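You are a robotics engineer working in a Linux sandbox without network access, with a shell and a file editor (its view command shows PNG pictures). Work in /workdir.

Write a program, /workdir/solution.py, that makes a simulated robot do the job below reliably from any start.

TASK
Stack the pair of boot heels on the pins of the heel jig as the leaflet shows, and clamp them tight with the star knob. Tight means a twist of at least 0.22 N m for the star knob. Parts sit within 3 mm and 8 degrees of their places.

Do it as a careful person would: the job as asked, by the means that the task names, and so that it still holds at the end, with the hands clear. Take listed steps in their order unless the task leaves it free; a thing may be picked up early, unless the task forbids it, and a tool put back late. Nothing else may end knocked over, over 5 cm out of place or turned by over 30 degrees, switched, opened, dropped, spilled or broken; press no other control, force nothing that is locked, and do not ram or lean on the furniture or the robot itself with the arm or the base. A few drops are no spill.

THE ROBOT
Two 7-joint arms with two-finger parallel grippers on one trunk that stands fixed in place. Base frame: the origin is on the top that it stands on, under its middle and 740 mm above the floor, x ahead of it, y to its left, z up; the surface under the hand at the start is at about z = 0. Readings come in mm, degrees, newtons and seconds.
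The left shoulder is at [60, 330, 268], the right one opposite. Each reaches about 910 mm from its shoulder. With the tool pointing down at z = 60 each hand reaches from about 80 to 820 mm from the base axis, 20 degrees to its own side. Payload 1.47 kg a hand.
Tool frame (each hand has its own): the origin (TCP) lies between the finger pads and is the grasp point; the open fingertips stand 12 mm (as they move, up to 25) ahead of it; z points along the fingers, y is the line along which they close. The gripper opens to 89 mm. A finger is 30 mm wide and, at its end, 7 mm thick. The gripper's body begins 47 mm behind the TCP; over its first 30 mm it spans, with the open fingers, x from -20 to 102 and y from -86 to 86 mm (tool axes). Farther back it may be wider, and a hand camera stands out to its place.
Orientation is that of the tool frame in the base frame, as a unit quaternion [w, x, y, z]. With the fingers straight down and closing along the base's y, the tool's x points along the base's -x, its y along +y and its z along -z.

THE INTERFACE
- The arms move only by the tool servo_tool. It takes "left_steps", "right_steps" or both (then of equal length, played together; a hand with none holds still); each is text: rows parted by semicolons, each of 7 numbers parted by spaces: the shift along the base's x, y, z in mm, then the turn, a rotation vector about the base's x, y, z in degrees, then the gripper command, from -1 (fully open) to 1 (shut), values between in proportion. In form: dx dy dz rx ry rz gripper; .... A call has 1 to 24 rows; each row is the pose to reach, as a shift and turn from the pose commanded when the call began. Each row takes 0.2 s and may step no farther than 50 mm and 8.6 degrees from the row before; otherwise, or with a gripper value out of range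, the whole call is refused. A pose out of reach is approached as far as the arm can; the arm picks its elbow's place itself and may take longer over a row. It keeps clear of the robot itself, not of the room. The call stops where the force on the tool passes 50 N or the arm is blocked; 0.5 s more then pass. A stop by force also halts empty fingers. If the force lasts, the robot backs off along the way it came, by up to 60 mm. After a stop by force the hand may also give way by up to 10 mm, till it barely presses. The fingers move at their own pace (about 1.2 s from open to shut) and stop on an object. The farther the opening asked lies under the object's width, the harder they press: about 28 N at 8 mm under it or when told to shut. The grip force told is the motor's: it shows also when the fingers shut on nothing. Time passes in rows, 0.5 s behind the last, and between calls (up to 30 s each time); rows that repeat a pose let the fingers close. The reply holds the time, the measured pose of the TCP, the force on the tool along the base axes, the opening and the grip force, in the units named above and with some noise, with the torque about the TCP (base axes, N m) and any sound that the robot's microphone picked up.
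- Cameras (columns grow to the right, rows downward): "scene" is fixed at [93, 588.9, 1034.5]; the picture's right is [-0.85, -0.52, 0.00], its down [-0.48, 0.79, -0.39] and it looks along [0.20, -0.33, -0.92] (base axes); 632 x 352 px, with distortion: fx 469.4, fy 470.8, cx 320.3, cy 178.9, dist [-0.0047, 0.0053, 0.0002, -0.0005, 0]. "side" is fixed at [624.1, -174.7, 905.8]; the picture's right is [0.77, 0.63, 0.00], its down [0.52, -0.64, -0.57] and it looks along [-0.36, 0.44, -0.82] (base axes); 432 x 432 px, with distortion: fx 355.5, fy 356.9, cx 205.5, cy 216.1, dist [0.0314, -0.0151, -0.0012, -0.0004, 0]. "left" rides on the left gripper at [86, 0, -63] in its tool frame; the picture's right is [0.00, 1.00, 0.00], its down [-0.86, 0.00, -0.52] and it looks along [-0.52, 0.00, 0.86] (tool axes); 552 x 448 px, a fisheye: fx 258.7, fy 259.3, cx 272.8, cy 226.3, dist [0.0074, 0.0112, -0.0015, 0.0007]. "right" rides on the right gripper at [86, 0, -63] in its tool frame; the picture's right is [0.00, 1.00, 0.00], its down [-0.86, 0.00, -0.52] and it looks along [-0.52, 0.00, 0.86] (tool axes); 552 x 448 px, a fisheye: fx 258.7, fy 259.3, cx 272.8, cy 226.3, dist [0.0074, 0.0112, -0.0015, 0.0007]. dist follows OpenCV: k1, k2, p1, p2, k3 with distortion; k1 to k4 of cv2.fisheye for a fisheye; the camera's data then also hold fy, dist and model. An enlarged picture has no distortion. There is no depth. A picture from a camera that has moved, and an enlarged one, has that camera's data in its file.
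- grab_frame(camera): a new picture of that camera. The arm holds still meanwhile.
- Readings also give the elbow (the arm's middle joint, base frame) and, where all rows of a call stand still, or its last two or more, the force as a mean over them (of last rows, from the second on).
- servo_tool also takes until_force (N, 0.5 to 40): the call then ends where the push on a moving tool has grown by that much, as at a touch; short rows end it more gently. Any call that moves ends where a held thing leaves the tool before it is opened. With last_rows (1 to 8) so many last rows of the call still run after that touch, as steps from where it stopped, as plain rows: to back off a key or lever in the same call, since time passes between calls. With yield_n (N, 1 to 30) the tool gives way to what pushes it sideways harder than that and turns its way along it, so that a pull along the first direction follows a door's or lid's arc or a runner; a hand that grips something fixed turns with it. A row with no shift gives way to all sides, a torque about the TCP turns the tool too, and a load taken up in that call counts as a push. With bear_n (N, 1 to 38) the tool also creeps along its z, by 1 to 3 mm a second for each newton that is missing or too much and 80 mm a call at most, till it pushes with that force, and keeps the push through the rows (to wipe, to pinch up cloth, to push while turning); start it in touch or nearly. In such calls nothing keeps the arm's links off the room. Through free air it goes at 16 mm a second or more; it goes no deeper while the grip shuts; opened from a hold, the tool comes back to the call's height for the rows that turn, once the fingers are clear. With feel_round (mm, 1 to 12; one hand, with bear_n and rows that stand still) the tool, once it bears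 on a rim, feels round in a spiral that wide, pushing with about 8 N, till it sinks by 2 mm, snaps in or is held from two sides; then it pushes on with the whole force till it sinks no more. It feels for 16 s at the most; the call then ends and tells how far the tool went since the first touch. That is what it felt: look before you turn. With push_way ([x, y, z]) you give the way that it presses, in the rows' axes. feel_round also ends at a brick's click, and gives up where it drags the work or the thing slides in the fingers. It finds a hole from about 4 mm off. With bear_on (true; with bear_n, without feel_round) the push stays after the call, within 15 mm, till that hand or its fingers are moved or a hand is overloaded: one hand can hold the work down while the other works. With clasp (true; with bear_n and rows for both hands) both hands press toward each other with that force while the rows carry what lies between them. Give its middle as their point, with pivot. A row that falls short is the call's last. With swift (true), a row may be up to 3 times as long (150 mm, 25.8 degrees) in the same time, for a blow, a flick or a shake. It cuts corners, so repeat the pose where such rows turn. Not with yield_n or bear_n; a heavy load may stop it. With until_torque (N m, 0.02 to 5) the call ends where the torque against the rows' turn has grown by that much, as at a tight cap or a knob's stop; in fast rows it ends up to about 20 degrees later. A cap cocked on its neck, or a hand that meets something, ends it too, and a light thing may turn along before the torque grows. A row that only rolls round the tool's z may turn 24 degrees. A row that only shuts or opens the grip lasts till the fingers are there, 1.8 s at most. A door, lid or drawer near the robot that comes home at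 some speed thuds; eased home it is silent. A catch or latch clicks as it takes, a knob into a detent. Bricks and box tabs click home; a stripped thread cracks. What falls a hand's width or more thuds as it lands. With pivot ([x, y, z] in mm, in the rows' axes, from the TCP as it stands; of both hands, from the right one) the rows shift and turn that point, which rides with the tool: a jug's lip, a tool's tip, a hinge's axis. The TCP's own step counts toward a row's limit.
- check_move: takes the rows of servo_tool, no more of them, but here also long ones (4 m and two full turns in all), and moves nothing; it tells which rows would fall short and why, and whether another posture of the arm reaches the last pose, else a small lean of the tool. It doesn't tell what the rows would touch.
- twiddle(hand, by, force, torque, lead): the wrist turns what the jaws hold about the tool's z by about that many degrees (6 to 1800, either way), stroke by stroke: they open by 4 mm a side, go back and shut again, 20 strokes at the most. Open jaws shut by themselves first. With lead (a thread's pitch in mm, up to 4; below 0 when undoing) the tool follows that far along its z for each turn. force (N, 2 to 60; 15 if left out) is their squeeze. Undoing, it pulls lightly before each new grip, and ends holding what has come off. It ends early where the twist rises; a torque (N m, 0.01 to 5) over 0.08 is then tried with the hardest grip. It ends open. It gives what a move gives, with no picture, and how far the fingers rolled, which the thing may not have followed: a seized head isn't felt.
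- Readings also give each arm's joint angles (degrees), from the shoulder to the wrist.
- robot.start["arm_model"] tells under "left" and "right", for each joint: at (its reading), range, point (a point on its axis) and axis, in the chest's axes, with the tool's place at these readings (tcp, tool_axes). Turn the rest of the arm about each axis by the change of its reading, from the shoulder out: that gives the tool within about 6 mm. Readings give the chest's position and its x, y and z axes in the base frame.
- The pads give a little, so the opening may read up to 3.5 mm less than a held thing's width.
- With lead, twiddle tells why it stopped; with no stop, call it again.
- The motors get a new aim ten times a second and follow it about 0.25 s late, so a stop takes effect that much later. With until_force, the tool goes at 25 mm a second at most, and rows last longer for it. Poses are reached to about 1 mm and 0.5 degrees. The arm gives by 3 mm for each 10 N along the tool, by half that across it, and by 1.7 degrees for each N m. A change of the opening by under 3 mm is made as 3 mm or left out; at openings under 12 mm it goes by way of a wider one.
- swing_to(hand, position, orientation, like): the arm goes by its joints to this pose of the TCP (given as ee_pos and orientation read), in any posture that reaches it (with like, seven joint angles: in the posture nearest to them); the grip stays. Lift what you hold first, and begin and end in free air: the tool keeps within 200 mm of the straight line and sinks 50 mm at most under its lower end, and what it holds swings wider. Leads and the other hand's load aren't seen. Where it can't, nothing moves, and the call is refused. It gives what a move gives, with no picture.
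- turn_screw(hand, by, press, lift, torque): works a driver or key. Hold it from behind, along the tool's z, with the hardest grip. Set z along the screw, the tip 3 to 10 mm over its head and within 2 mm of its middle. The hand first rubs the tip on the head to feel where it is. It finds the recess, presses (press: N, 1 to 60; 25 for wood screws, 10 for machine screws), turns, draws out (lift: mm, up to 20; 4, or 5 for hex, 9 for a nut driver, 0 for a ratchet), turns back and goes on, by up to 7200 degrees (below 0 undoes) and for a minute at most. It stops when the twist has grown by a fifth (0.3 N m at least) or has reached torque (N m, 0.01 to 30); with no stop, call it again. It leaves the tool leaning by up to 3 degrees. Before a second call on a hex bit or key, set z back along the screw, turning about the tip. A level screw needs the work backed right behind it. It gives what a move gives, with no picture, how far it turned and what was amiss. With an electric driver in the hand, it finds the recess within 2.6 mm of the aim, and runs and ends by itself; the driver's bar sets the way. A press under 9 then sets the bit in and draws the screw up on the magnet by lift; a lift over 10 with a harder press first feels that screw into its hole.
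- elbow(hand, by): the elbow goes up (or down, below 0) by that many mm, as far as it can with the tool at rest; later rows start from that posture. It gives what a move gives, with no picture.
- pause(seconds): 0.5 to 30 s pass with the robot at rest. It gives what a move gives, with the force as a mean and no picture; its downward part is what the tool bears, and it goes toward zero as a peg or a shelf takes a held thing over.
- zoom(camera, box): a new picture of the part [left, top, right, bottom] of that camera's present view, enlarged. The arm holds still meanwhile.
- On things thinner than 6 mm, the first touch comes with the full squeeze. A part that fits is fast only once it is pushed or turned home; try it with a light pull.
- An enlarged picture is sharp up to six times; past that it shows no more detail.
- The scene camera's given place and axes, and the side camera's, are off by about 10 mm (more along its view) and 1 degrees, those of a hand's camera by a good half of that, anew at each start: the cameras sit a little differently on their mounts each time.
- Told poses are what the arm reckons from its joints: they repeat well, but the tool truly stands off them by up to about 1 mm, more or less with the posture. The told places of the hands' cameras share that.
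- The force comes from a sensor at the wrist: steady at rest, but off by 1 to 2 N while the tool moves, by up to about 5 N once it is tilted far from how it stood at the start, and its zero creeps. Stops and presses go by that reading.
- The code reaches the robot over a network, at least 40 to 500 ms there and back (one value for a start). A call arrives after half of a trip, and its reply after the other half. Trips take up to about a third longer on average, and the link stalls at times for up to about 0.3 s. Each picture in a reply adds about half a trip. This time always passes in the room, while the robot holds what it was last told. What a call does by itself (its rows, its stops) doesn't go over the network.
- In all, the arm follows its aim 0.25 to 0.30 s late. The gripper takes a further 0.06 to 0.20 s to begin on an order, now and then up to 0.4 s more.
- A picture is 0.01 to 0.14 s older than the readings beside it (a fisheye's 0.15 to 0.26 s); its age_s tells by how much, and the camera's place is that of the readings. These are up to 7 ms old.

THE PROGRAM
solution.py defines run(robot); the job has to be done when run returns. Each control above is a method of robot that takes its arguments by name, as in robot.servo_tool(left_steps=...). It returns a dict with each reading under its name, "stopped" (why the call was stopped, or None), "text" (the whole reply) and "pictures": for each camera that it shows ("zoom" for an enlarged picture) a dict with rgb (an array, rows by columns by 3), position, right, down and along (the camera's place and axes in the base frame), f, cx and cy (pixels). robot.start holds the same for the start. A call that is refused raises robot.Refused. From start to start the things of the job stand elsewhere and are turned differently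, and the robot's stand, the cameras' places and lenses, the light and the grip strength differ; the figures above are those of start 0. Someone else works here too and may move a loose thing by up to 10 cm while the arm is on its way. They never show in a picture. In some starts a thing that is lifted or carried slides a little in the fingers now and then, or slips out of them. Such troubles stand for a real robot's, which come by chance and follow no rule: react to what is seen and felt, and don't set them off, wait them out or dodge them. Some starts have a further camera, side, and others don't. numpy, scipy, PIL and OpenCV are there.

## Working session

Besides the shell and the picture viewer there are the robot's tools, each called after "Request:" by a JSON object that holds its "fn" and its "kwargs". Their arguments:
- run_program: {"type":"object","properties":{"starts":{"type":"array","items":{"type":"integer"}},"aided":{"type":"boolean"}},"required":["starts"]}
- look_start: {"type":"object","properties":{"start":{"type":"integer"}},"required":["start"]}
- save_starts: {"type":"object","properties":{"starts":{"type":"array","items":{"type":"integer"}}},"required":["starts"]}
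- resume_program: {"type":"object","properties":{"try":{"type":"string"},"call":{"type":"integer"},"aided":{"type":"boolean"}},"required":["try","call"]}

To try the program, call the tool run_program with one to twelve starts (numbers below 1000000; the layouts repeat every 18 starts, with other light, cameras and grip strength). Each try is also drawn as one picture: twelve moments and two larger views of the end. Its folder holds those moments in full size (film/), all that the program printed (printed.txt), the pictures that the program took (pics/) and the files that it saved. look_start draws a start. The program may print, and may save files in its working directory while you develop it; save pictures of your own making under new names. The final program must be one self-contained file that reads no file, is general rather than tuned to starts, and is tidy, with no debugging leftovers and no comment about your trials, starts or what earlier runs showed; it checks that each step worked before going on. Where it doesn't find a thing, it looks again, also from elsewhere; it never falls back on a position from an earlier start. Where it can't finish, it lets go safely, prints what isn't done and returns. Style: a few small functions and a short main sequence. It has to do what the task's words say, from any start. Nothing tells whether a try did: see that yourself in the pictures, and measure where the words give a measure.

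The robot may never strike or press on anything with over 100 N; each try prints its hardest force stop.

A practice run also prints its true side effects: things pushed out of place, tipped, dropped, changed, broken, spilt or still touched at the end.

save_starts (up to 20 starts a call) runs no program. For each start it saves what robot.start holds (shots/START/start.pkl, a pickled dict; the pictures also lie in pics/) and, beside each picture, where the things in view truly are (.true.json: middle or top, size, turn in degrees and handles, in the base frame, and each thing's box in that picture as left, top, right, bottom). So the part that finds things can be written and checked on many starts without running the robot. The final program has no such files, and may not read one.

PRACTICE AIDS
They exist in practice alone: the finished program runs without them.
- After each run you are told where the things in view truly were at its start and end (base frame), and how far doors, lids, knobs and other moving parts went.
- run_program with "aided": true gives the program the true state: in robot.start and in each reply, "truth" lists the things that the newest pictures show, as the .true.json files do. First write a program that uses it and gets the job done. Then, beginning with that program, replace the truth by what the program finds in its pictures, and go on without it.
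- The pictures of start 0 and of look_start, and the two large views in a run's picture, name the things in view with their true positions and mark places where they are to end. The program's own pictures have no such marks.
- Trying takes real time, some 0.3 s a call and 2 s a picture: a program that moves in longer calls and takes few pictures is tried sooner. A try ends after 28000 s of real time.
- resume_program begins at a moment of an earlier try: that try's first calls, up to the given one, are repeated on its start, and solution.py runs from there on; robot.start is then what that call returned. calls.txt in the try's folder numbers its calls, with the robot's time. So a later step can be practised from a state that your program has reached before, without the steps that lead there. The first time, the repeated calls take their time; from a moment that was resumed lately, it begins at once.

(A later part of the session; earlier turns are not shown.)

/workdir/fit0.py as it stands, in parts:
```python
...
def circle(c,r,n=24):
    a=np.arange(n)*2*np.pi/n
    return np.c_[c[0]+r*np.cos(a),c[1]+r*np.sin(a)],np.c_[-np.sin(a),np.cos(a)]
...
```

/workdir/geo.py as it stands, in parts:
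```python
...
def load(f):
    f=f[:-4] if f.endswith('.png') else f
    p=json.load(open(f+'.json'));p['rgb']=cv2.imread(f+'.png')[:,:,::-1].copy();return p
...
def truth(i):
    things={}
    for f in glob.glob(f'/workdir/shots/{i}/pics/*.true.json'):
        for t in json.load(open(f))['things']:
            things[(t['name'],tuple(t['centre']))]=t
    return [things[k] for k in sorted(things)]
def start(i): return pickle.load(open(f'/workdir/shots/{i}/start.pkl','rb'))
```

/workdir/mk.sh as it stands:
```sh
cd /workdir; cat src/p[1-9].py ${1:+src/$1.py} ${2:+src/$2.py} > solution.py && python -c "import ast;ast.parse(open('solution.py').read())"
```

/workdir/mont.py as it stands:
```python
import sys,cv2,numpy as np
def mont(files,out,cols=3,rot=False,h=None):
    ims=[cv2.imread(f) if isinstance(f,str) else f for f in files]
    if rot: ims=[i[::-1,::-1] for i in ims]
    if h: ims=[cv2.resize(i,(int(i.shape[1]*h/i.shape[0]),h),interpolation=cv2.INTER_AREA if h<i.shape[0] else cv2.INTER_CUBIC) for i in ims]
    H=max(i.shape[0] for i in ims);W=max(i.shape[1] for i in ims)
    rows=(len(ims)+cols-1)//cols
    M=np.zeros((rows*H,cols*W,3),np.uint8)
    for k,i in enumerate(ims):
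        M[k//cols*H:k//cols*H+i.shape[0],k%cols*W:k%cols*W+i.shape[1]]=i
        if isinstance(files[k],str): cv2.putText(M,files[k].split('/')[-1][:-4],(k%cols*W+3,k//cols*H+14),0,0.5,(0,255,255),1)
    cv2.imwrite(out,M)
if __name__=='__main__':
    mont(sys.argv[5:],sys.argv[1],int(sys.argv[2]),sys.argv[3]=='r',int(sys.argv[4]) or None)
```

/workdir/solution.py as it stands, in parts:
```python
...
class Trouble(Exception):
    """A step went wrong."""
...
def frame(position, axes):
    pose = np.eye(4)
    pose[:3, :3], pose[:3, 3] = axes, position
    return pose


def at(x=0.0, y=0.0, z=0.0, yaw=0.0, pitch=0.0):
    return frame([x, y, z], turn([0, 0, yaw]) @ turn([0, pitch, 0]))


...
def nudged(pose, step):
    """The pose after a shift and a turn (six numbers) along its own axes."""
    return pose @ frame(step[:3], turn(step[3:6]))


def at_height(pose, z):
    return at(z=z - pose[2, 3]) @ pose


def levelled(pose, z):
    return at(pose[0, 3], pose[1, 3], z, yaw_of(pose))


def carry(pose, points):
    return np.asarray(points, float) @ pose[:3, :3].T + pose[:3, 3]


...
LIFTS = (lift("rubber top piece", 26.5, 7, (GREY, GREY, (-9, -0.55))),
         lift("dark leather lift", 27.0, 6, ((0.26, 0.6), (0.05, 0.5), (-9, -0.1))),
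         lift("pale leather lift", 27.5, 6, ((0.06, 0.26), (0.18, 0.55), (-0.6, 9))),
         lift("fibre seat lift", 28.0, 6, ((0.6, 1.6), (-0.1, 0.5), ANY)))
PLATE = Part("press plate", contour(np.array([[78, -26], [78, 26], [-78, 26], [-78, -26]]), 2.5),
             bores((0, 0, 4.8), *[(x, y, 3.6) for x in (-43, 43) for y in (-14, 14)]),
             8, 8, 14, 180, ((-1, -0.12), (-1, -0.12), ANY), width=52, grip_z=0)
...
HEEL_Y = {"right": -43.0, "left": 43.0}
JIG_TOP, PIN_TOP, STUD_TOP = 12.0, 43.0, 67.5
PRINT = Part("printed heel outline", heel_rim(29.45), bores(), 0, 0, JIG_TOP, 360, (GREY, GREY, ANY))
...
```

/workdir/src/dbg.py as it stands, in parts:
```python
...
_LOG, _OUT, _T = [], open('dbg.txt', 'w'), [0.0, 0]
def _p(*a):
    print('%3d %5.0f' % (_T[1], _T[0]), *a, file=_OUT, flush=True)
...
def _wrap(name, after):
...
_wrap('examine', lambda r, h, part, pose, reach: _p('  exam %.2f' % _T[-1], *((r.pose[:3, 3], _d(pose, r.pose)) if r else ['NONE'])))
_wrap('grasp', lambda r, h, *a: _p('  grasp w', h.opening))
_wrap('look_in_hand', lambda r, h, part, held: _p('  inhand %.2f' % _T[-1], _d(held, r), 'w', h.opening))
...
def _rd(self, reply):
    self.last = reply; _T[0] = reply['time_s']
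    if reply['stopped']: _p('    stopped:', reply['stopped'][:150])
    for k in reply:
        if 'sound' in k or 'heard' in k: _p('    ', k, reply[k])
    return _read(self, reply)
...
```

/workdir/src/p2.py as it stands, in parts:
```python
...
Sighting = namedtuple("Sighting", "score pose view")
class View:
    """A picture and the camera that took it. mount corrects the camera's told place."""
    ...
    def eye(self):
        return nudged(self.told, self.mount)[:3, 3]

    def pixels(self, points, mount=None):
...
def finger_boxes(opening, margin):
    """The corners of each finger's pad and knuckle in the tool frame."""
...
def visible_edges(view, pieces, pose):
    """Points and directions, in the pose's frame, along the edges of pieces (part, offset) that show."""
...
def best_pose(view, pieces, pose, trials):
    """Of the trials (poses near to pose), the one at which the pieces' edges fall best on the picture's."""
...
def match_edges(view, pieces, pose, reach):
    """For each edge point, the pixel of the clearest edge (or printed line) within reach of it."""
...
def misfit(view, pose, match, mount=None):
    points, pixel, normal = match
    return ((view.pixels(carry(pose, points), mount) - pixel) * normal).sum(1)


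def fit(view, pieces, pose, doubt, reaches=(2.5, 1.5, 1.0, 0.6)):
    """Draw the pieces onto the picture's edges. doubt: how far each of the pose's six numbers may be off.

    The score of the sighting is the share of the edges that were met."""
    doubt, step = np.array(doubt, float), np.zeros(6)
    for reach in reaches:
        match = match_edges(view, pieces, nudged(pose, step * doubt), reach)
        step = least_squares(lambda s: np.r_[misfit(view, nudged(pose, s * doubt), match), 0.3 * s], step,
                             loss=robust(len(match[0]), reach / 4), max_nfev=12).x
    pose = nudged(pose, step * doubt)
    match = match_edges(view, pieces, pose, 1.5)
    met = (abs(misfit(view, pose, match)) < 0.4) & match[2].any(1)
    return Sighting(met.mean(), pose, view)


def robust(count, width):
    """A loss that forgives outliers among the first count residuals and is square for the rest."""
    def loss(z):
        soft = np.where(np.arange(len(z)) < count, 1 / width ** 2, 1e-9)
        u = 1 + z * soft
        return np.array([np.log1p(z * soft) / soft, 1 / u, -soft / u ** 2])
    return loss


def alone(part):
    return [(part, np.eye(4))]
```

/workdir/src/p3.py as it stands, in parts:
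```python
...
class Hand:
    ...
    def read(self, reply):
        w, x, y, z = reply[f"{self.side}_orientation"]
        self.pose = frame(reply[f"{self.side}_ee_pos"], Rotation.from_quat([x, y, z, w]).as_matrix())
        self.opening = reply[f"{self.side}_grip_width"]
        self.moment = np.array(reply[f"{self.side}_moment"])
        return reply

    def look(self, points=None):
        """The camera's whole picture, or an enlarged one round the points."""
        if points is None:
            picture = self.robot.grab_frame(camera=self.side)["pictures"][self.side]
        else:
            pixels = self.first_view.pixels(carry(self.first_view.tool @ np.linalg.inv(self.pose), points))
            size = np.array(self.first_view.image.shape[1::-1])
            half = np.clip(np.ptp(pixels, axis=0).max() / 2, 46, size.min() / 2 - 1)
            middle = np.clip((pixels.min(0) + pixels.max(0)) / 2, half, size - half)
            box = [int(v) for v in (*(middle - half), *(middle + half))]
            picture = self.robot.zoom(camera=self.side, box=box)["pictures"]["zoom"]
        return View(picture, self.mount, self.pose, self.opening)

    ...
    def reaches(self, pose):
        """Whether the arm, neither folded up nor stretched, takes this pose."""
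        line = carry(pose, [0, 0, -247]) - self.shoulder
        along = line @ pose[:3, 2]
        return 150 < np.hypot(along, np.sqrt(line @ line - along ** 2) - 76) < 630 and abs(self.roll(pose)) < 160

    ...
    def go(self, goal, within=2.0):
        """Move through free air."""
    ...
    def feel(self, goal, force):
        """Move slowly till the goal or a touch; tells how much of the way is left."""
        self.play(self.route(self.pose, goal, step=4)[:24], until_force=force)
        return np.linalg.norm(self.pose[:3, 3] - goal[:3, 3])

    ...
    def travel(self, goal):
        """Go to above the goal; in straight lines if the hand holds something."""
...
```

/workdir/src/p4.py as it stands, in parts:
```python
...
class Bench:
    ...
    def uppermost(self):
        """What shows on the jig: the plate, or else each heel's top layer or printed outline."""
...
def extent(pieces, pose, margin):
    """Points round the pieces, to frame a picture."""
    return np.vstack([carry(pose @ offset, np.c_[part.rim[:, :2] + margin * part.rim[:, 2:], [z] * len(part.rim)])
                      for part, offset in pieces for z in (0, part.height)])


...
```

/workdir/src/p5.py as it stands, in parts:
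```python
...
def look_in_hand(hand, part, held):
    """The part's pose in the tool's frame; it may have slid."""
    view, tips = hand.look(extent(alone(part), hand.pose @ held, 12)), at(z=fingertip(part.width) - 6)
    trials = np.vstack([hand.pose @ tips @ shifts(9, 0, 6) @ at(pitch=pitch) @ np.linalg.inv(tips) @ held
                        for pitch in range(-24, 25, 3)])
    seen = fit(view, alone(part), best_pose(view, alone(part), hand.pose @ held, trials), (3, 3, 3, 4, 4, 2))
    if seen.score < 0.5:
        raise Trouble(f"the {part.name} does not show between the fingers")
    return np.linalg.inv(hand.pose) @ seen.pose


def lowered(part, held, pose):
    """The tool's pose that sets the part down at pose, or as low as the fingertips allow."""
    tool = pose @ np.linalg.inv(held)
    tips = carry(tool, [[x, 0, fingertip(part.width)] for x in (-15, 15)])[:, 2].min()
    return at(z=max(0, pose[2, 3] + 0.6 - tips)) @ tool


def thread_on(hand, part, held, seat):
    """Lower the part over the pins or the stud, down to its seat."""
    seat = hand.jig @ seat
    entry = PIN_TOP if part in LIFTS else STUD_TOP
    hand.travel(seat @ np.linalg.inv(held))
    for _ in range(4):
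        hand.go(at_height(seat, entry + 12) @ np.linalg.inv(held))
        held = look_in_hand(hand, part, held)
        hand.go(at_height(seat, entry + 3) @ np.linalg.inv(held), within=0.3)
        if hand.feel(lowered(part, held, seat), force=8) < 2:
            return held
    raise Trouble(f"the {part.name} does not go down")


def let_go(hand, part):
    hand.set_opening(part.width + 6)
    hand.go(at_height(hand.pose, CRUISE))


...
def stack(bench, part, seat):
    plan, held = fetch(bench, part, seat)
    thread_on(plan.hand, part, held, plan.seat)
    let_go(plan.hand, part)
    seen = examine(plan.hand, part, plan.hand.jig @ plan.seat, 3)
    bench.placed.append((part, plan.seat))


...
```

View /workdir/v/a.png

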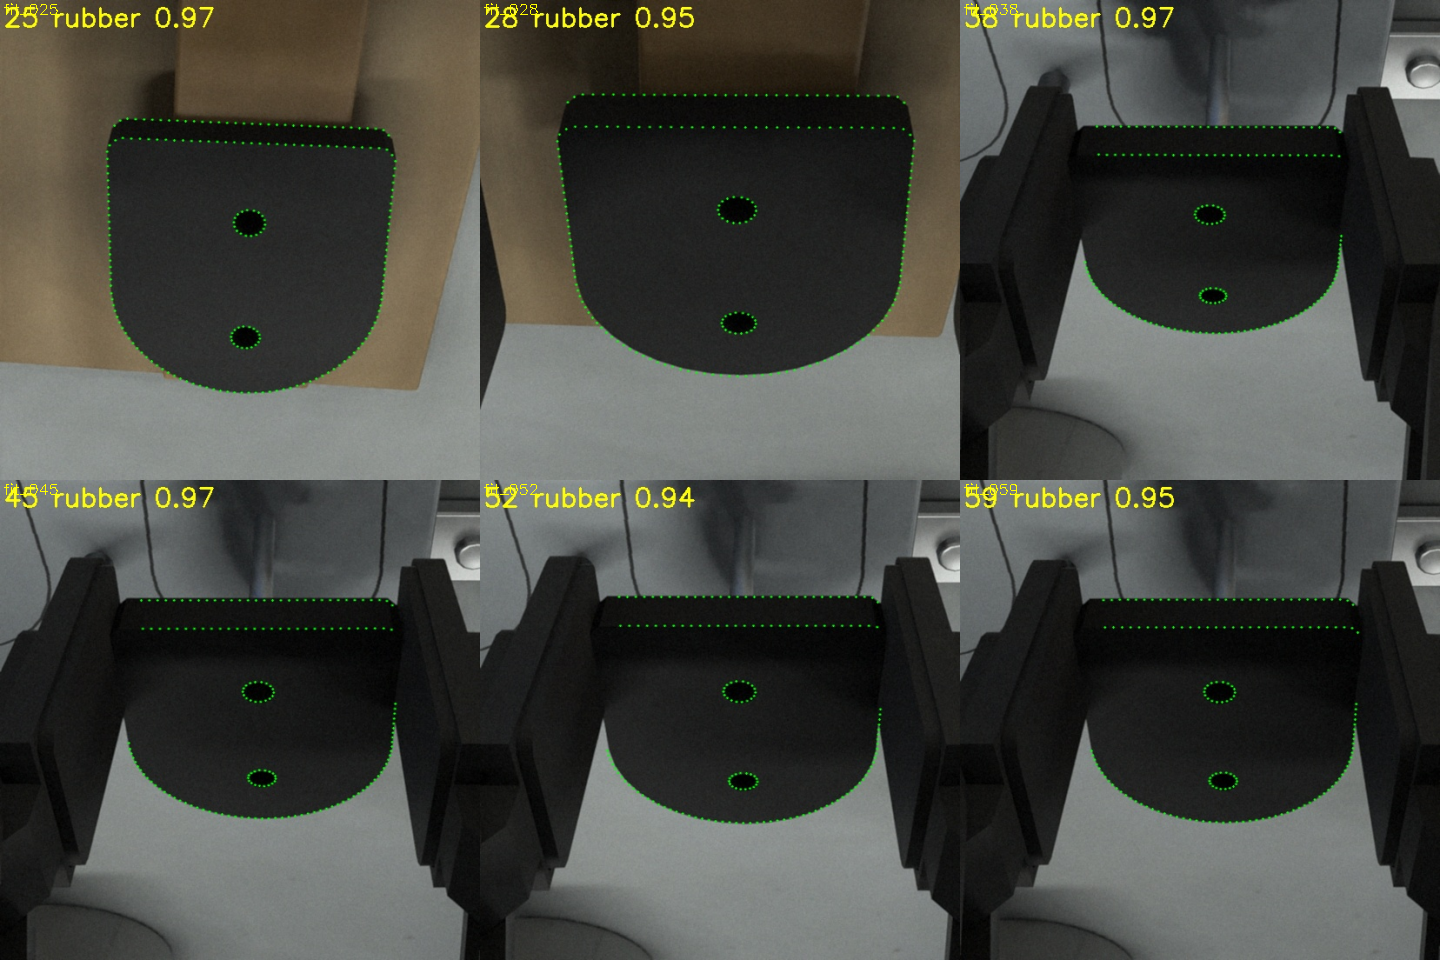

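```bash
cd /workdir && cat > t6.py <<'E'
import pickle,sys,numpy as np,cv2
np.set_printoptions(precision=3,suppress=True,linewidth=200)
exec(open('src/p1.py').read()+open('src/p2.py').read())
L=pickle.load(open('runs/013_start4/fits.pkl','rb'))
for call,name,lens,mount,tool,op,p0,p1,sc in L:
    rgb=cv2.imdecode(lens['rgb'],1)
    told=frame(lens['position'],np.c_[lens['right'],lens['down'],lens['along']])
    rel=np.linalg.inv(tool)@told
    print(call,name[:6],rgb.shape,'f %.1f'%lens['f'],lens['cx'],lens['cy'],[k for k in lens if k not in('rgb','f','cx','cy','position','right','down','along')],'pos',rel[:3,3],'along',rel[:3,2],'right',rel[:3,0])
E
python t6.py; python - <<'E'
import sys; sys.path.insert(0,'/workdir')
import os; os.chdir('/workdir')
from geo import *
for t in truth(4): print(t)
E
```

```text
13 printe (552, 552, 3) f 823.4 284.9 559.1 ['age_s'] pos [ 86.029  -1.202 -62.931] along [-0.517 -0.002  0.856] right [-0.002  1.     0.001]
15 printe (552, 552, 3) f 467.0 312.5 494.5 ['age_s'] pos [ 86.952  -0.319 -62.667] along [-0.517 -0.001  0.856] right [-0.003  1.    -0.   ]
17 printe (552, 552, 3) f 456.4 124.3 358.1 ['age_s'] pos [ 85.92   -1.034 -63.032] along [-0.516 -0.001  0.856] right [0.001 1.    0.001]
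19 printe (552, 552, 3) f 454.5 437.8 359.8 ['age_s'] pos [ 85.698  -0.79  -62.698] along [-0.516  0.001  0.857] right [-0.002  1.    -0.002]
21 printe (552, 552, 3) f 483.5 227.4 495.9 ['age_s'] pos [ 85.368  -0.073 -62.696] along [-0.519 -0.     0.855] right [0.    1.    0.001]
25 rubber (552, 552, 3) f 1164.2 321.1 315.9 ['age_s'] pos [ 85.825  -0.684 -62.926] along [-0.517 -0.     0.856] right [-0.001  1.    -0.   ]
28 rubber (552, 552, 3) f 1065.8 333.2 48.1 ['age_s'] pos [ 85.244  -0.923 -62.888] along [-0.516 -0.     0.857] right [-0.001  1.    -0.   ]
28 rubber (552, 552, 3) f 1065.8 333.2 48.1 ['age_s'] pos [ 85.244  -0.923 -62.888] along [-0.516 -0.     0.857] right [-0.001  1.    -0.   ]
38 rubber (552, 552, 3) f 777.2 322.1 13.9 ['age_s'] pos [ 85.435  -0.694 -62.791] along [-0.517 -0.001  0.856] right [-0.     1.     0.001]
45 rubber (552, 552, 3) f 812.0 333.4 0.6 ['age_s'] pos [ 85.753  -0.973 -62.635] along [-0.517 -0.001  0.856] right [0.    1.    0.001]
52 rubber (552, 552, 3) f 822.8 335.7 -2.2 ['age_s'] pos [ 85.538  -1.    -62.661] along [-0.517 -0.     0.856] right [-0.001  1.    -0.   ]
59 rubber (552, 552, 3) f 805.7 334.9 4.2 ['age_s'] pos [ 85.5    -0.877 -62.638] along [-0.516 -0.002  0.857] right [-0.     1.     0.002]
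{'name': 'brass spacer', 'centre': [164.0, -178.0, 5.0], 'size': [24.0, 24.0, 10.0], 'yaw': -57.0, 'tilt': 0, 'foot_top_z': [0.0, 10.0], 'box': [1, 79, 17, 100]}
{'name': 'dark leather lift', 'centre': [221.0, 182.0, 24.0], 'size': [54.0, 61.0, 6.0], 'yaw': -95.0, 'tilt': 0, 'foot_top_z': [21.0, 27.0], 'box': [124, 53, 168, 102]}
{'name': 'dark leather lift', 'centre': [269.0, -230.0, 24.0], 'size': [54.0, 61.0, 6.0], 'yaw': -99.0, 'tilt': 0, 'foot_top_z': [21.0, 27.0], 'box': [-12, 123, 14, 161]}
{'name': 'fibre seat lift', 'centre': [312.0, 169.0, 24.0], 'size': [56.0, 62.0, 6.0], 'yaw': -98.0, 'tilt': 0, 'foot_top_z': [21.0, 27.0], 'box': [126, 112, 164, 156]}
{'name': 'fibre seat lift', 'centre': [360.0, -244.0, 24.0], 'size': [56.0, 62.0, 6.0], 'yaw': -102.0, 'tilt': 0, 'foot_top_z': [21.0, 27.0], 'box': [-2, 164, 20, 196]}
{'name': 'heel leaflet', 'centre': [549.0, -103.0, 133.0], 'size': [420.0, 193.0, 265.0], 'yaw': -90.0, 'tilt': 0, 'foot_top_z': [0.0, 265.0], 'box': [-28, 205, 170, 386]}
{'name': 'lift board', 'centre': [273.0, 221.0, 11.0], 'size': [180.0, 180.0, 21.0], 'yaw': -98.0, 'tilt': 0, 'foot_top_z': [0.0, 21.0], 'box': [107, 34, 240, 171]}
{'name': 'pale leather lift', 'centre': [234.0, 273.0, 24.0], 'size': [55.0, 62.0, 6.0], 'yaw': -98.0, 'tilt': 0, 'foot_top_z': [21.0, 27.0], 'box': [181, 55, 223, 102]}
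{'name': 'pale leather lift', 'centre': [346.0, -335.0, 24.0], 'size': [55.0, 62.0, 6.0], 'yaw': -99.0, 'tilt': 0, 'foot_top_z': [21.0, 27.0], 'box': [-20, 163, 0, 193]}
{'name': 'press plate', 'centre': [387.0, -35.0, 18.0], 'size': [156.0, 52.0, 8.0], 'yaw': -88.0, 'tilt': 0, 'foot_top_z': [14.0, 22.0], 'box': [38, 164, 102, 200]}
{'name': 'rubber top piece', 'centre': [256.0, -321.0, 25.0], 'size': [53.0, 60.0, 7.0], 'yaw': -96.0, 'tilt': 0, 'foot_top_z': [21.0, 28.0], 'box': [-24, 126, -6, 159]}
{'name': 'rubber top piece', 'centre': [326.0, 260.0, 25.0], 'size': [53.0, 60.0, 7.0], 'yaw': -101.0, 'tilt': 0, 'foot_top_z': [21.0, 28.0], 'box': [180, 117, 216, 161]}
{'name': 'star knob', 'centre': [117.0, 58.0, 14.0], 'size': [47.0, 40.0, 27.0], 'yaw': 27.0, 'tilt': 0, 'foot_top_z': [0.0, 27.0], 'box': [61, 12, 100, 53]}
{'name': 'wooden block', 'centre': [387.0, -35.0, 7.0], 'size': [100.0, 32.0, 14.0], 'yaw': -88.0, 'tilt': 0, 'foot_top_z': [0.0, 14.0]}
```

```bash
cd /workdir && cat > t6.py <<'E'
import pickle,sys,numpy as np,cv2,dataclasses
np.set_printoptions(precision=2,suppress=True,linewidth=200)
exec(open('src/p1.py').read()+open('src/p2.py').read())
from mont import mont
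def _d(a, b):
    d = np.linalg.inv(a) @ b
    return np.r_[d[:3, 3], Rotation.from_matrix(d[:3, :3]).as_rotvec(degrees=True)]
L=pickle.load(open('runs/013_start4/fits.pkl','rb'))
part=LIFTS[0]
nom=None; ims=[]
for call,name,lens,mount,tool,op,p0,p1,sc in L:
    if call<38: continue
    v=View(dict(lens,rgb=cv2.imdecode(lens['rgb'],1)),mount,tool,op)
    if nom is None: nom=np.linalg.inv(tool)@p1@np.linalg.inv(nudged(np.eye(4),np.array([-4.71,1.29,-2.97,-0.47,1.08,0.48])))
    for s in (1,0.98,0.96,0.95,0.94):
        q=dataclasses.replace(part,rim=part.rim*[1,s,1,1],holes=part.holes*[1,s,1,1])
        r=fit(v,alone(q),p1,(5,3,5,4,4,2))
        r=fit(v,alone(q),r.pose,(5,3,5,4,4,2))
        m=match_edges(v,alone(q),r.pose,1.0); e=misfit(v,r.pose,m)
        print(call,s,_d(tool@nom,r.pose),'%.2f'%r.score,'med %.3f'%np.median(abs(e)))
    im=np.ascontiguousarray((np.clip(v.lens['rgb'][:,:,::-1]/255.,0,1)**0.55*255).astype(np.uint8))
    im=cv2.resize(im,None,fx=2,fy=2,interpolation=cv2.INTER_CUBIC)
    if call==38:
        pts=visible_edges(v,alone(part),tool@nom)[0]
        for q in v.pixels(carry(tool@nom,pts)): cv2.circle(im,(int(q[0]*2+.5),int(q[1]*2+.5)),1,(0,255,0),-1)
        for b in finger_boxes(op,0)[::3]:
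            for q in v.pixels(carry(tool,b)): cv2.circle(im,(int(q[0]*2+.5),int(q[1]*2+.5)),3,(0,0,255),-1)
        cv2.imwrite('v/a.png',im)
E
python t6.py
```

```text
38 1 [-5.34  1.28 -3.35 -0.35  1.26  0.72] 0.93 med 0.053
38 0.98 [-2.86  1.22 -1.7  -0.38  0.47  0.7 ] 0.96 med 0.039
38 0.96 [-0.84  1.13 -0.32 -0.32 -0.24  0.63] 0.98 med 0.025
38 0.95 [ 0.11  1.1   0.34 -0.29 -0.56  0.66] 0.97 med 0.044
38 0.94 [ 1.19  1.04  1.07 -0.28 -0.91  0.63] 0.99 med 0.063
45 1 [-5.32  1.56 -3.47 -0.4   2.14  0.8 ] 0.94 med 0.047
45 0.98 [-2.63  1.48 -1.71 -0.33  1.27  0.71] 0.97 med 0.047
45 0.96 [-0.63  1.39 -0.35 -0.27  0.59  0.61] 0.98 med 0.023
45 0.95 [ 0.21  1.37  0.24 -0.27  0.29  0.61] 0.96 med 0.040
45 0.94 [ 1.    1.33  0.79 -0.26  0.02  0.6 ] 0.96 med 0.066
52 1 [-5.18  1.52 -3.12 -0.39  3.05  0.57] 0.96 med 0.068
52 0.98 [-2.69  1.43 -1.47 -0.35  2.19  0.56] 0.96 med 0.061
52 0.96 [-0.75  1.36 -0.12 -0.34  1.48  0.55] 0.99 med 0.021
52 0.95 [ 0.13  1.33  0.49 -0.31  1.16  0.54] 0.98 med 0.042
52 0.94 [ 1.18  1.29  1.19 -0.29  0.79  0.62] 0.96 med 0.060
59 1 [-5.03  1.63 -3.14 -0.32  3.37  0.64] 0.95 med 0.071
59 0.98 [-2.86  1.52 -1.67 -0.22  2.59  0.61] 0.95 med 0.041
59 0.96 [-0.88  1.44 -0.3  -0.17  1.87  0.58] 0.98 med 0.025
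59 0.95 [-0.01  1.41  0.3  -0.15  1.55  0.59] 0.97 med 0.047
59 0.94 [ 0.89  1.37  0.92 -0.12  1.22  0.6 ] 0.98 med 0.070
```

View /workdir/v/a.png

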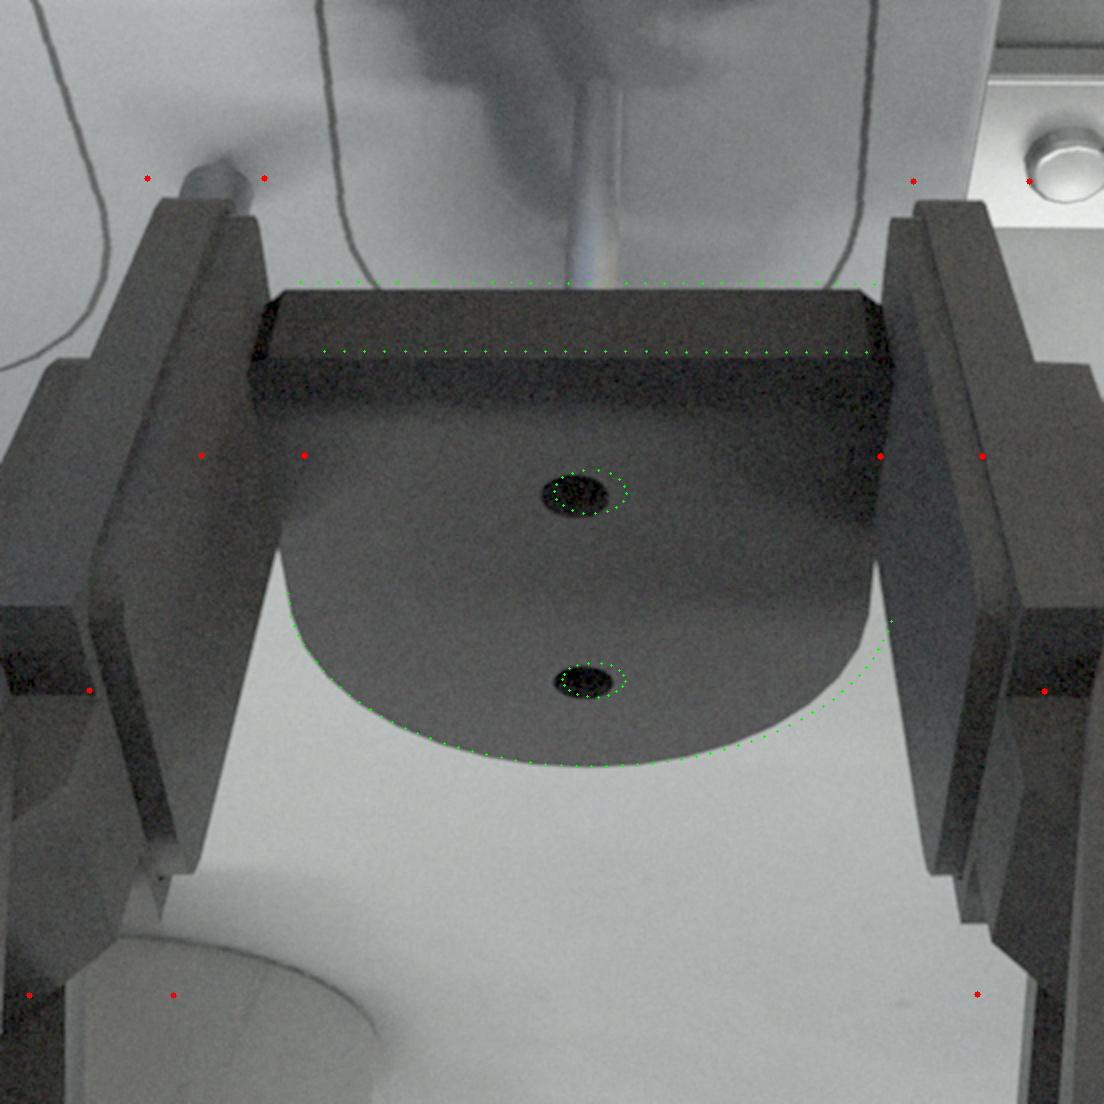

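```bash
cd /workdir && python - <<'E'
import re
s=open('src/p2.py').read()
old=s[s.index('def fit(view'):s.index('def robust')]
new='''def fit(view, pieces, pose, doubt, squeeze=0.0):
    """Draw the pieces onto the picture's edges; the score is the share of the edges that were met.

    doubt: how far each of the pose's six numbers may be off. squeeze: by what share the width may."""
    def posed(step):
        return nudged(pose, step[:6] * doubt) @ np.diag([1, 1 + step[6] * squeeze, 1, 1])

    step = np.zeros(7)
    for reach in (2.5, 1.5, 1.0, 0.6):
        match = match_edges(view, pieces, posed(step), reach)
        step = least_squares(lambda s: np.r_[misfit(view, posed(s), match), 0.15 * s], step,
                             loss=robust(len(match[0]), reach / 4), max_nfev=12).x
    match = match_edges(view, pieces, posed(step), 1.5)
    met = (abs(misfit(view, posed(step), match)) < 0.4) & match[2].any(1)
    return Sighting(met.mean(), nudged(pose, step[:6] * doubt), view)


'''
open('src/p2.py','w').write(s.replace(old,new))
E
cat > t6.py <<'E'
import pickle,sys,numpy as np,cv2,dataclasses
np.set_printoptions(precision=2,suppress=True,linewidth=200)
exec(open('src/p1.py').read()+open('src/p2.py').read())
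from geo import start
def _d(a, b):
    d = np.linalg.inv(a) @ b
    return np.r_[d[:3, 3], Rotation.from_matrix(d[:3, :3]).as_rotvec(degrees=True)]
for i in (0,4,5,7):
  st=start(i)
  for side in ('right','left'):
    w,x,y,z=st[side+'_orientation']; T=frame(st[side+'_ee_pos'],Rotation.from_quat([x,y,z,w]).as_matrix())
    C=View(st['pictures'][side]).told
    rel=np.linalg.inv(T)@C; print(i,side,rel[:3,3],(rel[:3,2]*100),rel[:3,0]*100)
L=pickle.load(open('runs/013_start4/fits.pkl','rb'))
part=LIFTS[0]
nom=None; ims=[]
for call,name,lens,mount,tool,op,p0,p1,sc in L:
    if call<38: continue
    v=View(dict(lens,rgb=cv2.imdecode(lens['rgb'],1)),mount,tool,op)
    if nom is None: nom=np.linalg.inv(tool)@p1@np.linalg.inv(nudged(np.eye(4),np.array([-4.71,1.29,-2.97,-0.47,1.08,0.48])))
    for st in (p1,tool@nom):
        r=fit(v,alone(part),st,(3,3,3,4,4,2),0.05)
        print(call,_d(tool@nom,r.pose),'%.2f'%r.score)
mount=L[-1][3]
jig=at(267.24,-59.34,0,-0.02)
for call,name,lens,m,tool,op,p0,p1,sc in L[:5]:
    v=View(dict(lens,rgb=cv2.imdecode(lens['rgb'],1)),mount,tool,op)
    pieces=[(PRINT, at(0, y, JIG_TOP)) for y in HEEL_Y.values()]
    r=fit(v,pieces,jig,(3,3,3,1,1,2)); print(call,_d(jig,r.pose),r.score)
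E
python t6.py
```

```text
0 right [ 85.58  -0.65 -63.07] [-51.56  -0.03  85.67] [  0.02 100.     0.05]
0 left [ 86.6   -0.07 -63.2 ] [-51.55  -0.02  85.68] [  0.12 100.     0.11]
4 right [ 86.5   0.7 -62.8] [-51.71  -0.06  85.59] [ -0.17 100.    -0.04]
4 left [ 85.5   0.  -63.4] [-51.73   0.03  85.58] [ -0.1  100.    -0.09]
5 right [ 87.3   0.6 -62.7] [-51.67   0.15  85.62] [ -0.02 100.    -0.18]
5 left [ 85.6    0.43 -63.1 ] [-51.64   0.01  85.64] [ -0.07 100.    -0.06]
7 right [ 86.    0.8 -62.7] [-51.78   0.17  85.55] [  0.03 100.    -0.17]
7 left [ 85.7   -0.26 -63.2 ] [-51.7   -0.03  85.59] [ -0.09 100.    -0.02]
38 [-1.14  1.14 -0.52 -0.32 -0.13  0.63] 0.99
38 [-1.01  1.14 -0.43 -0.31 -0.18  0.6 ] 0.99
45 [-0.71  1.4  -0.4  -0.29  0.6   0.6 ] 0.96
45 [-0.61  1.39 -0.33 -0.27  0.56  0.58] 0.95
52 [-0.94  1.38 -0.26 -0.36  1.55  0.58] 0.98
52 [-0.85  1.37 -0.19 -0.34  1.52  0.57] 0.98
59 [-1.1   1.45 -0.46 -0.17  1.95  0.59] 0.96
59 [-0.97  1.44 -0.36 -0.16  1.89  0.59] 0.97
13 [-0.15  0.05 -0.44 -0.04  0.24  0.01] 0.993006993006993
15 [ 0.02  0.    0.05  0.28 -0.1   0.03] 0.9755244755244755
17 [ 0.06 -0.07  0.09 -0.09 -0.05  0.02] 0.972027972027972
19 [-0.17  0.36 -0.5  -0.1   0.03  0.02] 0.9895104895104895
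21 [-0.12 -0.01 -0.09 -0.12  0.52  0.04] 0.9825174825174825
```

```bash
cd /workdir && python - <<'E'
s=open('src/p3.py').read()
s=s.replace('''        else:
            pixels = self.first_view''','''        else:
            self.read(self.robot.pause(seconds=0.5))
            pixels = self.first_view''')
open('src/p3.py','w').write(s)
s=open('src/p5.py').read()
s=s.replace('''    seen = fit(view, alone(part), best_pose(view, alone(part), hand.pose @ held, trials), (3, 3, 3, 4, 4, 2))
''','''    seen = fit(view, alone(part), best_pose(view, alone(part), hand.pose @ held, trials), (3, 3, 3, 4, 4, 2),
               squeeze=0.05 * (part is LIFTS[0]))
''')
old=s[s.index('def thread_on'):s.index('def let_go')]
new='''def sight_jig(bench, hand):
    """The jig's pose as the camera sees it from here, which takes the arm's own error out."""
    pieces = bench.uppermost()
    seen = fit(hand.look(extent(pieces, hand.jig, 6)), pieces, hand.jig, (2, 2, 2, 0.3, 0.3, 1))
    return levelled(seen.pose, seen.pose[2, 3]) if seen.score > 0.5 else hand.jig


def thread_on(bench, hand, part, held, seat):
    """Lower the part over the pins or the stud, down to its seat."""
    entry = PIN_TOP if part in LIFTS else STUD_TOP
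    over = hand.jig @ seat @ np.linalg.inv(held)
    hand.travel(next((at(x) @ over for x in (-90, 90) if part is PLATE and hand.reaches(at(x) @ over)), over))
    seat = sight_jig(bench, hand) @ seat
    hand.travel(over)
    for _ in range(4):
        hand.go(at_height(seat, entry + 12) @ np.linalg.inv(held))
        held = look_in_hand(hand, part, held)
        hand.go(at_height(seat, entry + 3) @ np.linalg.inv(held), within=0.3)
        if hand.feel(lowered(part, held, seat), force=8) < 2:
            return held
    raise Trouble(f"the {part.name} does not go down")


'''
s=s.replace(old,new).replace('thread_on(plan.hand, part','thread_on(bench, plan.hand, part')
open('src/p5.py','w').write(s)
s=open('src/dbg.py').read()
s=s.replace("_wrap('grasp'","_wrap('sight_jig', lambda r, b, h: _p('  jig %.2f' % _T[-1], _d(h.jig, r)))\n_wrap('grasp'")
s=s.replace("    self.last = reply; _T[0] = reply['time_s']\n","    self.last = reply; _T[0] = reply['time_s']; was = getattr(self, 'pose', None)\n    if 'mean force' in str(reply.keys()) and was is not None and _T[0] < 100: _p('      settle', np.array(reply[self.side + '_ee_pos']) - was[:3, 3])\n")
open('src/dbg.py','w').write(s)
E
sh mk.sh dbg
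```

```text
(no output)
```

Request:
{"fn": "run_program", "kwargs": {"starts": [4]}}

```text
start 4: the program ran to its end; ended at 510 s after 337 calls; force stops 0; side effects: none; picture: runs/014_start4/film.png
truly, at the start (base frame, mm): rubber top piece middle [326.0, 260.0, 25.0], turned -101.0 degrees; rubber top piece middle [256.0, -321.0, 25.0], turned -96.0 degrees; dark leather lift middle [221.0, 182.0, 24.0], turned -95.0 degrees; dark leather lift middle [269.0, -230.0, 24.0], turned -99.0 degrees; pale leather lift middle [234.0, 273.0, 24.0], turned -98.0 degrees; pale leather lift middle [346.0, -335.0, 24.0], turned -99.0 degrees; fibre seat lift middle [312.0, 169.0, 24.0], turned -98.0 degrees; fibre seat lift middle [360.0, -244.0, 24.0], turned -102.0 degrees; press plate middle [387.0, -35.0, 18.0], turned -88.0 degrees; brass spacer middle [164.0, -178.0, 5.0], turned -57.0 degrees; star knob middle [117.0, 58.0, 14.0], turned 27.0 degrees; heel leaflet middle [549.0, -103.0, 133.0], turned -90.0 degrees; wooden block middle [387.0, -35.0, 7.0], turned -88.0 degrees; lift board middle [273.0, 221.0, 11.0], turned -98.0 degrees
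truly, at the end (base frame, mm): rubber top piece middle [269.0, -17.0, 15.0], turned -90.0 degrees; rubber top piece middle [269.0, -103.0, 15.0], turned -90.0 degrees; dark leather lift middle [269.0, -17.0, 22.0], turned -90.0 degrees; dark leather lift middle [269.0, -103.0, 22.0], turned -90.0 degrees; pale leather lift middle [268.0, -17.0, 28.0], turned -90.0 degrees; pale leather lift middle [268.0, -103.0, 28.0], turned -90.0 degrees; fibre seat lift middle [268.0, -17.0, 34.0], turned -90.0 degrees; fibre seat lift middle [268.0, -103.0, 34.0], turned -90.0 degrees; press plate middle [269.0, -60.0, 41.0], turned -90.0 degrees; brass spacer middle [269.0, -60.0, 50.0], turned -44.0 degrees; star knob middle [180.0, 102.0, 14.0], turned 27.0 degrees; lift board middle [273.0, 221.0, 11.0], turned -98.0 degrees; wooden block middle [387.0, -35.0, 7.0], turned -88.0 degrees; lift board middle [307.0, -282.0, 11.0], turned -99.0 degrees
 return plan, grasp(hand, part, pose, plan.hold)
                 ~~~~~^^^^^^^^^^^^^^^^^^^^^^^^^^^^^
  File "solution.py", line 852, in g
    r = f(*a, **k)
  File "solution.py", line 733, in grasp
    raise Trouble(f"the {part.name} has been moved")
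<run_path>.Trouble: the star knob has been moved
```

```bash
cd /workdir && cut -c1-130 runs/014_start4/dbg.txt | head -150
```

```text
 11    24 survey right
 13    30       settle [0.3 0.  0.1]
 16    35       settle [ 0.1 -0.1  0.1]
 19    40       settle [ 0.  -0.2  0. ]
 22    44       settle [0.2 0.5 0.4]
 25    49       settle [-0.2  0.1  0. ]
 26    49 cal right [  4.55   3.96 -11.04  -0.     0.38  -0.16] [267.22 -59.53] -0.1
 26    49 FIND rubber top piece 1.04 [ 254.   -321.24   21.  ] -3
 27    49   plan right cost 7 head -3 tilt 6 seat 0
 29    56       settle [0.2 0.2 0. ]
 30    57       settle [0. 0. 0.]
 31    57   exam 0.98 [ 253.84 -319.66   20.45] [-0.25  1.56 -0.55  0.02 -0.04 -2.46]
 34    62       settle [ 0.  -0.1  0. ]
 35    62   exam 0.94 [ 253.87 -319.74   20.53] [ 0.04 -0.08  0.08  0.   -0.09  0.02]
 38    67   feel left [-0.65  0.35  0.34] F [0.  0.1 0. ]
 39    70       settle [0.  0.  0.5]
 39    70   grasp w 50.4
 42    75       settle [ 0.1 -0.5  0.1]
 43    75   jig 0.99 [-0.2   0.34 -0.2   0.    0.   -0.  ]
 45    79       settle [0.  0.1 0.2]
 46    79   inhand 0.97 [-0.88  0.94 -0.93 -0.   -0.19  0.5 ] w 50.4
 51    87   feel left [-0.26  0.15  0.23] F [-0.2  0.2 -0.1]
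 52    89       settle [-0.1  0.  -0.1]
 54    92       settle [ 0.1  0.1 -0.1]
 55    92   exam 0.75 [ 267.33 -101.88   11.54] [ 0.19  0.65 -0.46 -0.07  0.03 -0.07]
 55    92 FIND rubber top piece 1.03 [326.   260.07  21.  ] -13
 56    92   plan right cost 2 head -13 tilt 0 seat 0
 58    99       settle [-0.2 -0.1  0.2]
 60   100   exam 0.95 [324.37 260.44  20.63] [-1.67  0.   -0.37 -0.08 -0.04  1.23]
 64   105   exam 0.86 [324.17 260.71  20.72] [-0.25  0.23  0.09 -0.17 -0.06 -0.04]
 65   108   feel left [-0.27  0.18 -0.42] F [-0.3  0.  -0.1]
 66   110   grasp w 50.4
 70   116   jig 0.90 [-0.2   0.27 -0.9   0.    0.    0.06]
 73   120   inhand 0.97 [ 0.7   1.24 -0.5  -0.14 -0.05 -0.88] w 50.4
 78   128   feel left [0.84 0.2  1.11] F [0.1 0.6 1.8]
 82   133   exam 0.76 [267.6  -16.23  11.19] [ 0.3   0.3  -0.81 -0.04 -0.02  0.35]
 82   133 FIND dark leather lift 0.90 [ 268.   -229.03   21.  ] -6
 83   133   plan right cost 1 head -6 tilt 0 seat 0
 87   140   exam 0.89 [ 267.78 -228.75   20.55] [-0.24  0.25 -0.45  0.05 -0.06 -2.74]
 91   145   exam 0.92 [ 267.93 -229.06   20.5 ] [ 0.19 -0.28 -0.05 -0.03 -0.07  0.02]
 96   153   feel left [-0.27  0.56 -1.15] F [-0.4  0.2 -0.4]
 97   155   grasp w 53.2
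101   160   jig 0.87 [ 0.05  0.79 -1.06  0.    0.   -0.16]
104   164   inhand 0.95 [-0.54  1.02 -0.77 -0.17 -0.01  0.43] w 53.2
109   172   feel left [-0.41 -0.02  0.47] F [-0.4 -0.3 -0.3]
113   177   exam 0.87 [ 268.96 -102.03   20.61] [ 1.82  0.5   1.61 -0.07 -1.63 -0.21]
113   177 FIND dark leather lift 0.91 [220.   182.21  21.  ] -6
114   177   plan right cost 2 head -6 tilt 0 seat 0
118   184   exam 0.95 [220.04 182.86  20.46] [-0.02  0.65 -0.54 -0.12 -0.02  0.61]
121   188   exam 0.98 [220.11 182.73  20.39] [ 0.08 -0.12 -0.06 -0.12 -0.12  0.02]
123   192   feel left [-0.18 -0.    0.15] F [-0.4  0.3 -0.6]
124   194   grasp w 53.2
128   200   jig 0.84 [ 0.12  0.21 -0.67  0.    0.   -0.03]
131   203   inhand 0.99 [-0.74  0.78 -0.68 -0.13 -0.08  0.54] w 53.2
136   212   feel left [-0.41  0.25 -0.29] F [-0.4  0.3 -0.4]
140   216   exam 0.87 [268.03 -16.19  18.97] [ 0.73  0.34 -0.03 -0.35 -0.47  0.63]
140   216 FIND pale leather lift 1.04 [ 344.   -333.24   21.  ] -9
141   216   plan right cost 4 head -9 tilt 0 seat 0
145   225   exam 0.98 [ 345.32 -333.66   20.71] [ 1.37 -0.2  -0.29 -0.02 -0.18  0.46]
148   228   exam 0.99 [ 345.2  -333.69   20.61] [-0.11 -0.06 -0.09 -0.07 -0.06 -0.03]
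151   234   feel left [-0.43 -0.2   0.21] F [-0.2  0.2 -0.2]
152   236   grasp w 54.4
156   242   jig 0.78 [ 0.24  0.63 -0.96  0.    0.   -0.12]
159   245   inhand 0.96 [-0.66  0.99 -0.73 -0.37 -0.03  0.26] w 54.4
164   253   feel left [-0.08  0.26 -0.27] F [-0.1 -0.2  0.3]
168   258   exam 0.95 [ 267.23 -101.95   24.4 ] [ 0.09  0.58 -0.6   0.   -0.04 -0.23]
168   258 FIND pale leather lift 1.05 [232.   274.07  21.  ] -9
169   258   plan right cost 2 head -9 tilt 0 seat 0
173   266   exam 0.99 [233.46 273.69  21.  ] [ 1.5  -0.15  0.   -0.06 -0.19  0.85]
176   269   exam 0.97 [233.7  273.91  21.03] [ 0.21  0.25  0.03 -0.05 -0.09 -0.01]
177   272   feel left [-0.41 -0.13 -0.29] F [-0.3  0.  -0.2]
178   275   grasp w 54.4
182   281   jig 0.81 [-0.01  0.12 -0.66  0.    0.   -0.01]
185   284   inhand 0.95 [-0.3   1.08 -0.56 -0.15 -0.03  0.42] w 54.4
190   292   feel left [0.33 0.   0.47] F [ 0.2  0.  -0.3]
194   297   exam 0.95 [267.25 -16.41  24.79] [-0.05  0.12 -0.21  0.08 -0.05  0.26]
194   297 FIND fibre seat lift 0.98 [ 360.   -242.94   21.  ] -12
195   297   plan right cost 20 head -12 tilt 0 seat 0
200   306   exam 0.87 [ 358.79 -242.67   20.54] [-1.23  0.02 -0.46 -0.05 -0.06 -0.17]
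203   310   exam 0.93 [ 358.85 -242.64   20.64] [ 0.05  0.04  0.09 -0.02 -0.05 -0.01]
206   315   feel left [ 0.33 -0.09  0.19] F [ 0.1 -0.1  0.2]
207   317   grasp w 55.2
212   324   jig 0.82 [ 0.01  0.36 -0.54  0.    0.   -0.11]
215   328   inhand 0.97 [-0.62  1.06 -0.69 -0.06  0.04  0.39] w 55.2
220   335   feel left [ 0.22 -0.2   0.94] F [0.  0.  0.1]
224   340   exam 0.83 [ 269.45 -101.5    31.22] [ 2.31  1.03  0.22 -0.75  3.68  0.42]
224   340 FIND fibre seat lift 0.98 [312.   170.07  21.  ] -7
225   340   plan right cost 2 head -7 tilt 0 seat 0
229   348   exam 0.94 [311.07 169.64  20.48] [-0.87 -0.55 -0.52 -0.1  -0.05 -1.33]
233   352   exam 0.91 [311.15 169.68  20.75] [ 0.07  0.05  0.26 -0.12  0.01 -0.01]
234   355   feel left [-0.52 -0.14  0.39] F [0.1 0.1 0.2]
235   357   grasp w 55.2
239   362   jig 0.80 [-0.42  0.35 -1.01  0.    0.    0.1 ]
242   366   inhand 0.98 [-0.65  0.93 -0.37 -0.51  0.02  0.18] w 55.2
247   374   feel left [-0.21 -0.08 -0.63] F [0.4 0.  0.9]
251   379   exam 0.93 [267.02 -16.35  30.46] [-0.27  0.17 -0.54 -0.04 -0.03  0.36]
251   379 FIND press plate 1.00 [386.   -33.93  14.  ] 92
252   379   plan right cost 17 head 92 tilt 0 seat 90
257   388   exam 0.94 [386.77 -35.28  13.1 ] [-1.38 -0.71 -0.9  -0.02 -0.4  -0.54]
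261   394   exam 0.94 [386.64 -35.35  13.14] [-0.07  0.13  0.05 -0.04 -0.23 -0.01]
263   398   feel left [ 0.34 -0.02 -0.32] F [0.  0.1 0.1]
264   400   grasp w 52.0
269   407   jig 0.82 [ 0.73 -0.18 -0.99  0.    0.    0.33]
273   412   inhand 0.85 [-0.43  0.45 -1.16  0.12 -0.11  0.11] w 52.0
278   421   feel left [0.32 0.06 0.13] F [-0.4  0.1 -1.2]
282   425   exam 0.75 [268.07 -59.36  36.16] [ 0.17 -0.85 -0.84 -0.22 -0.16  0.33]
282   425 FIND brass spacer 0.92 [ 164.   -176.94    0.  ] 15
298   453 cal left [ 2.69 -0.39  5.84 -0.03  0.79 -0.2 ] [269.58 -60.15] 0.53
299   453   plan left cost 19 head -75 tilt 0 seat -60
303   460   exam 0.99 [ 164.59 -178.17    0.28] [ 0.25 -1.35  0.28  0.04 -0.15  0.33]
306   464   exam 0.95 [ 164.75 -178.19    0.73] [ 0.15 -0.06  0.44  0.04  0.11  0.74]
310   471   feel left [-0.14  0.43 -0.94] F [0.2 0.5 0.1]
311   473   grasp w 23.2
315   478   jig 0.58 [ 0.34 -0.12  1.31  0.    0.   -0.02]
318   482   inhand 0.97 [ 0.46 -1.05  1.1  -0.2   0.09  0.06] w 23.2
323   490   feel left [-0.46  0.02 -0.2 ] F [-0.1  0.1 -0.3]
327   494   exam 0.88 [269.49 -60.05  45.09] [-0.03  0.13  0.09  0.22 -0.35 -0.1 ]
327   494 FIND star knob 0.79 [118.    60.07   0.  ] 23
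329   498   plan right cost 4 head 23 tilt 0 seat 60
333   505   exam 0.86 [115.88  57.99  -1.39] [-2.78 -1.06 -1.39 -0.13  0.52  3.39]
337   510   exam 0.40 NONE
337   510   !! grasp the star knob has been moved
337   510 Traceback (most recent call last):
  File "solution.py", line 898, in run
    _run(_Count(robot))
    ~~~~^^^^^^^^^^^^^^^
  File "solution.py", line 834, in run
    plan, held = fetch(bench, KNOB, at(0, 0, z + PLATE.height + SPACER.height))
                 ~~~~~^^^^^^^^^^^^^^^^^^^^^^^^^^^^^^^^^^^^^^^^^^^^^^^^^^^^^^^^^
  File "solution.py", line 812, in fetch
    return plan, grasp(hand, part, pose, plan.hold)
                 ~~~~~^^^^^^^^^^^^^^^^^^^^^^^^^^^^^
  File "solution.py", line 852, in g
    r = f(*a, **k)
  File "solution.py", line 733, in grasp
    raise Trouble(f"the {part.name} has been moved")
<run_path>.Trouble: the star knob has been moved
```

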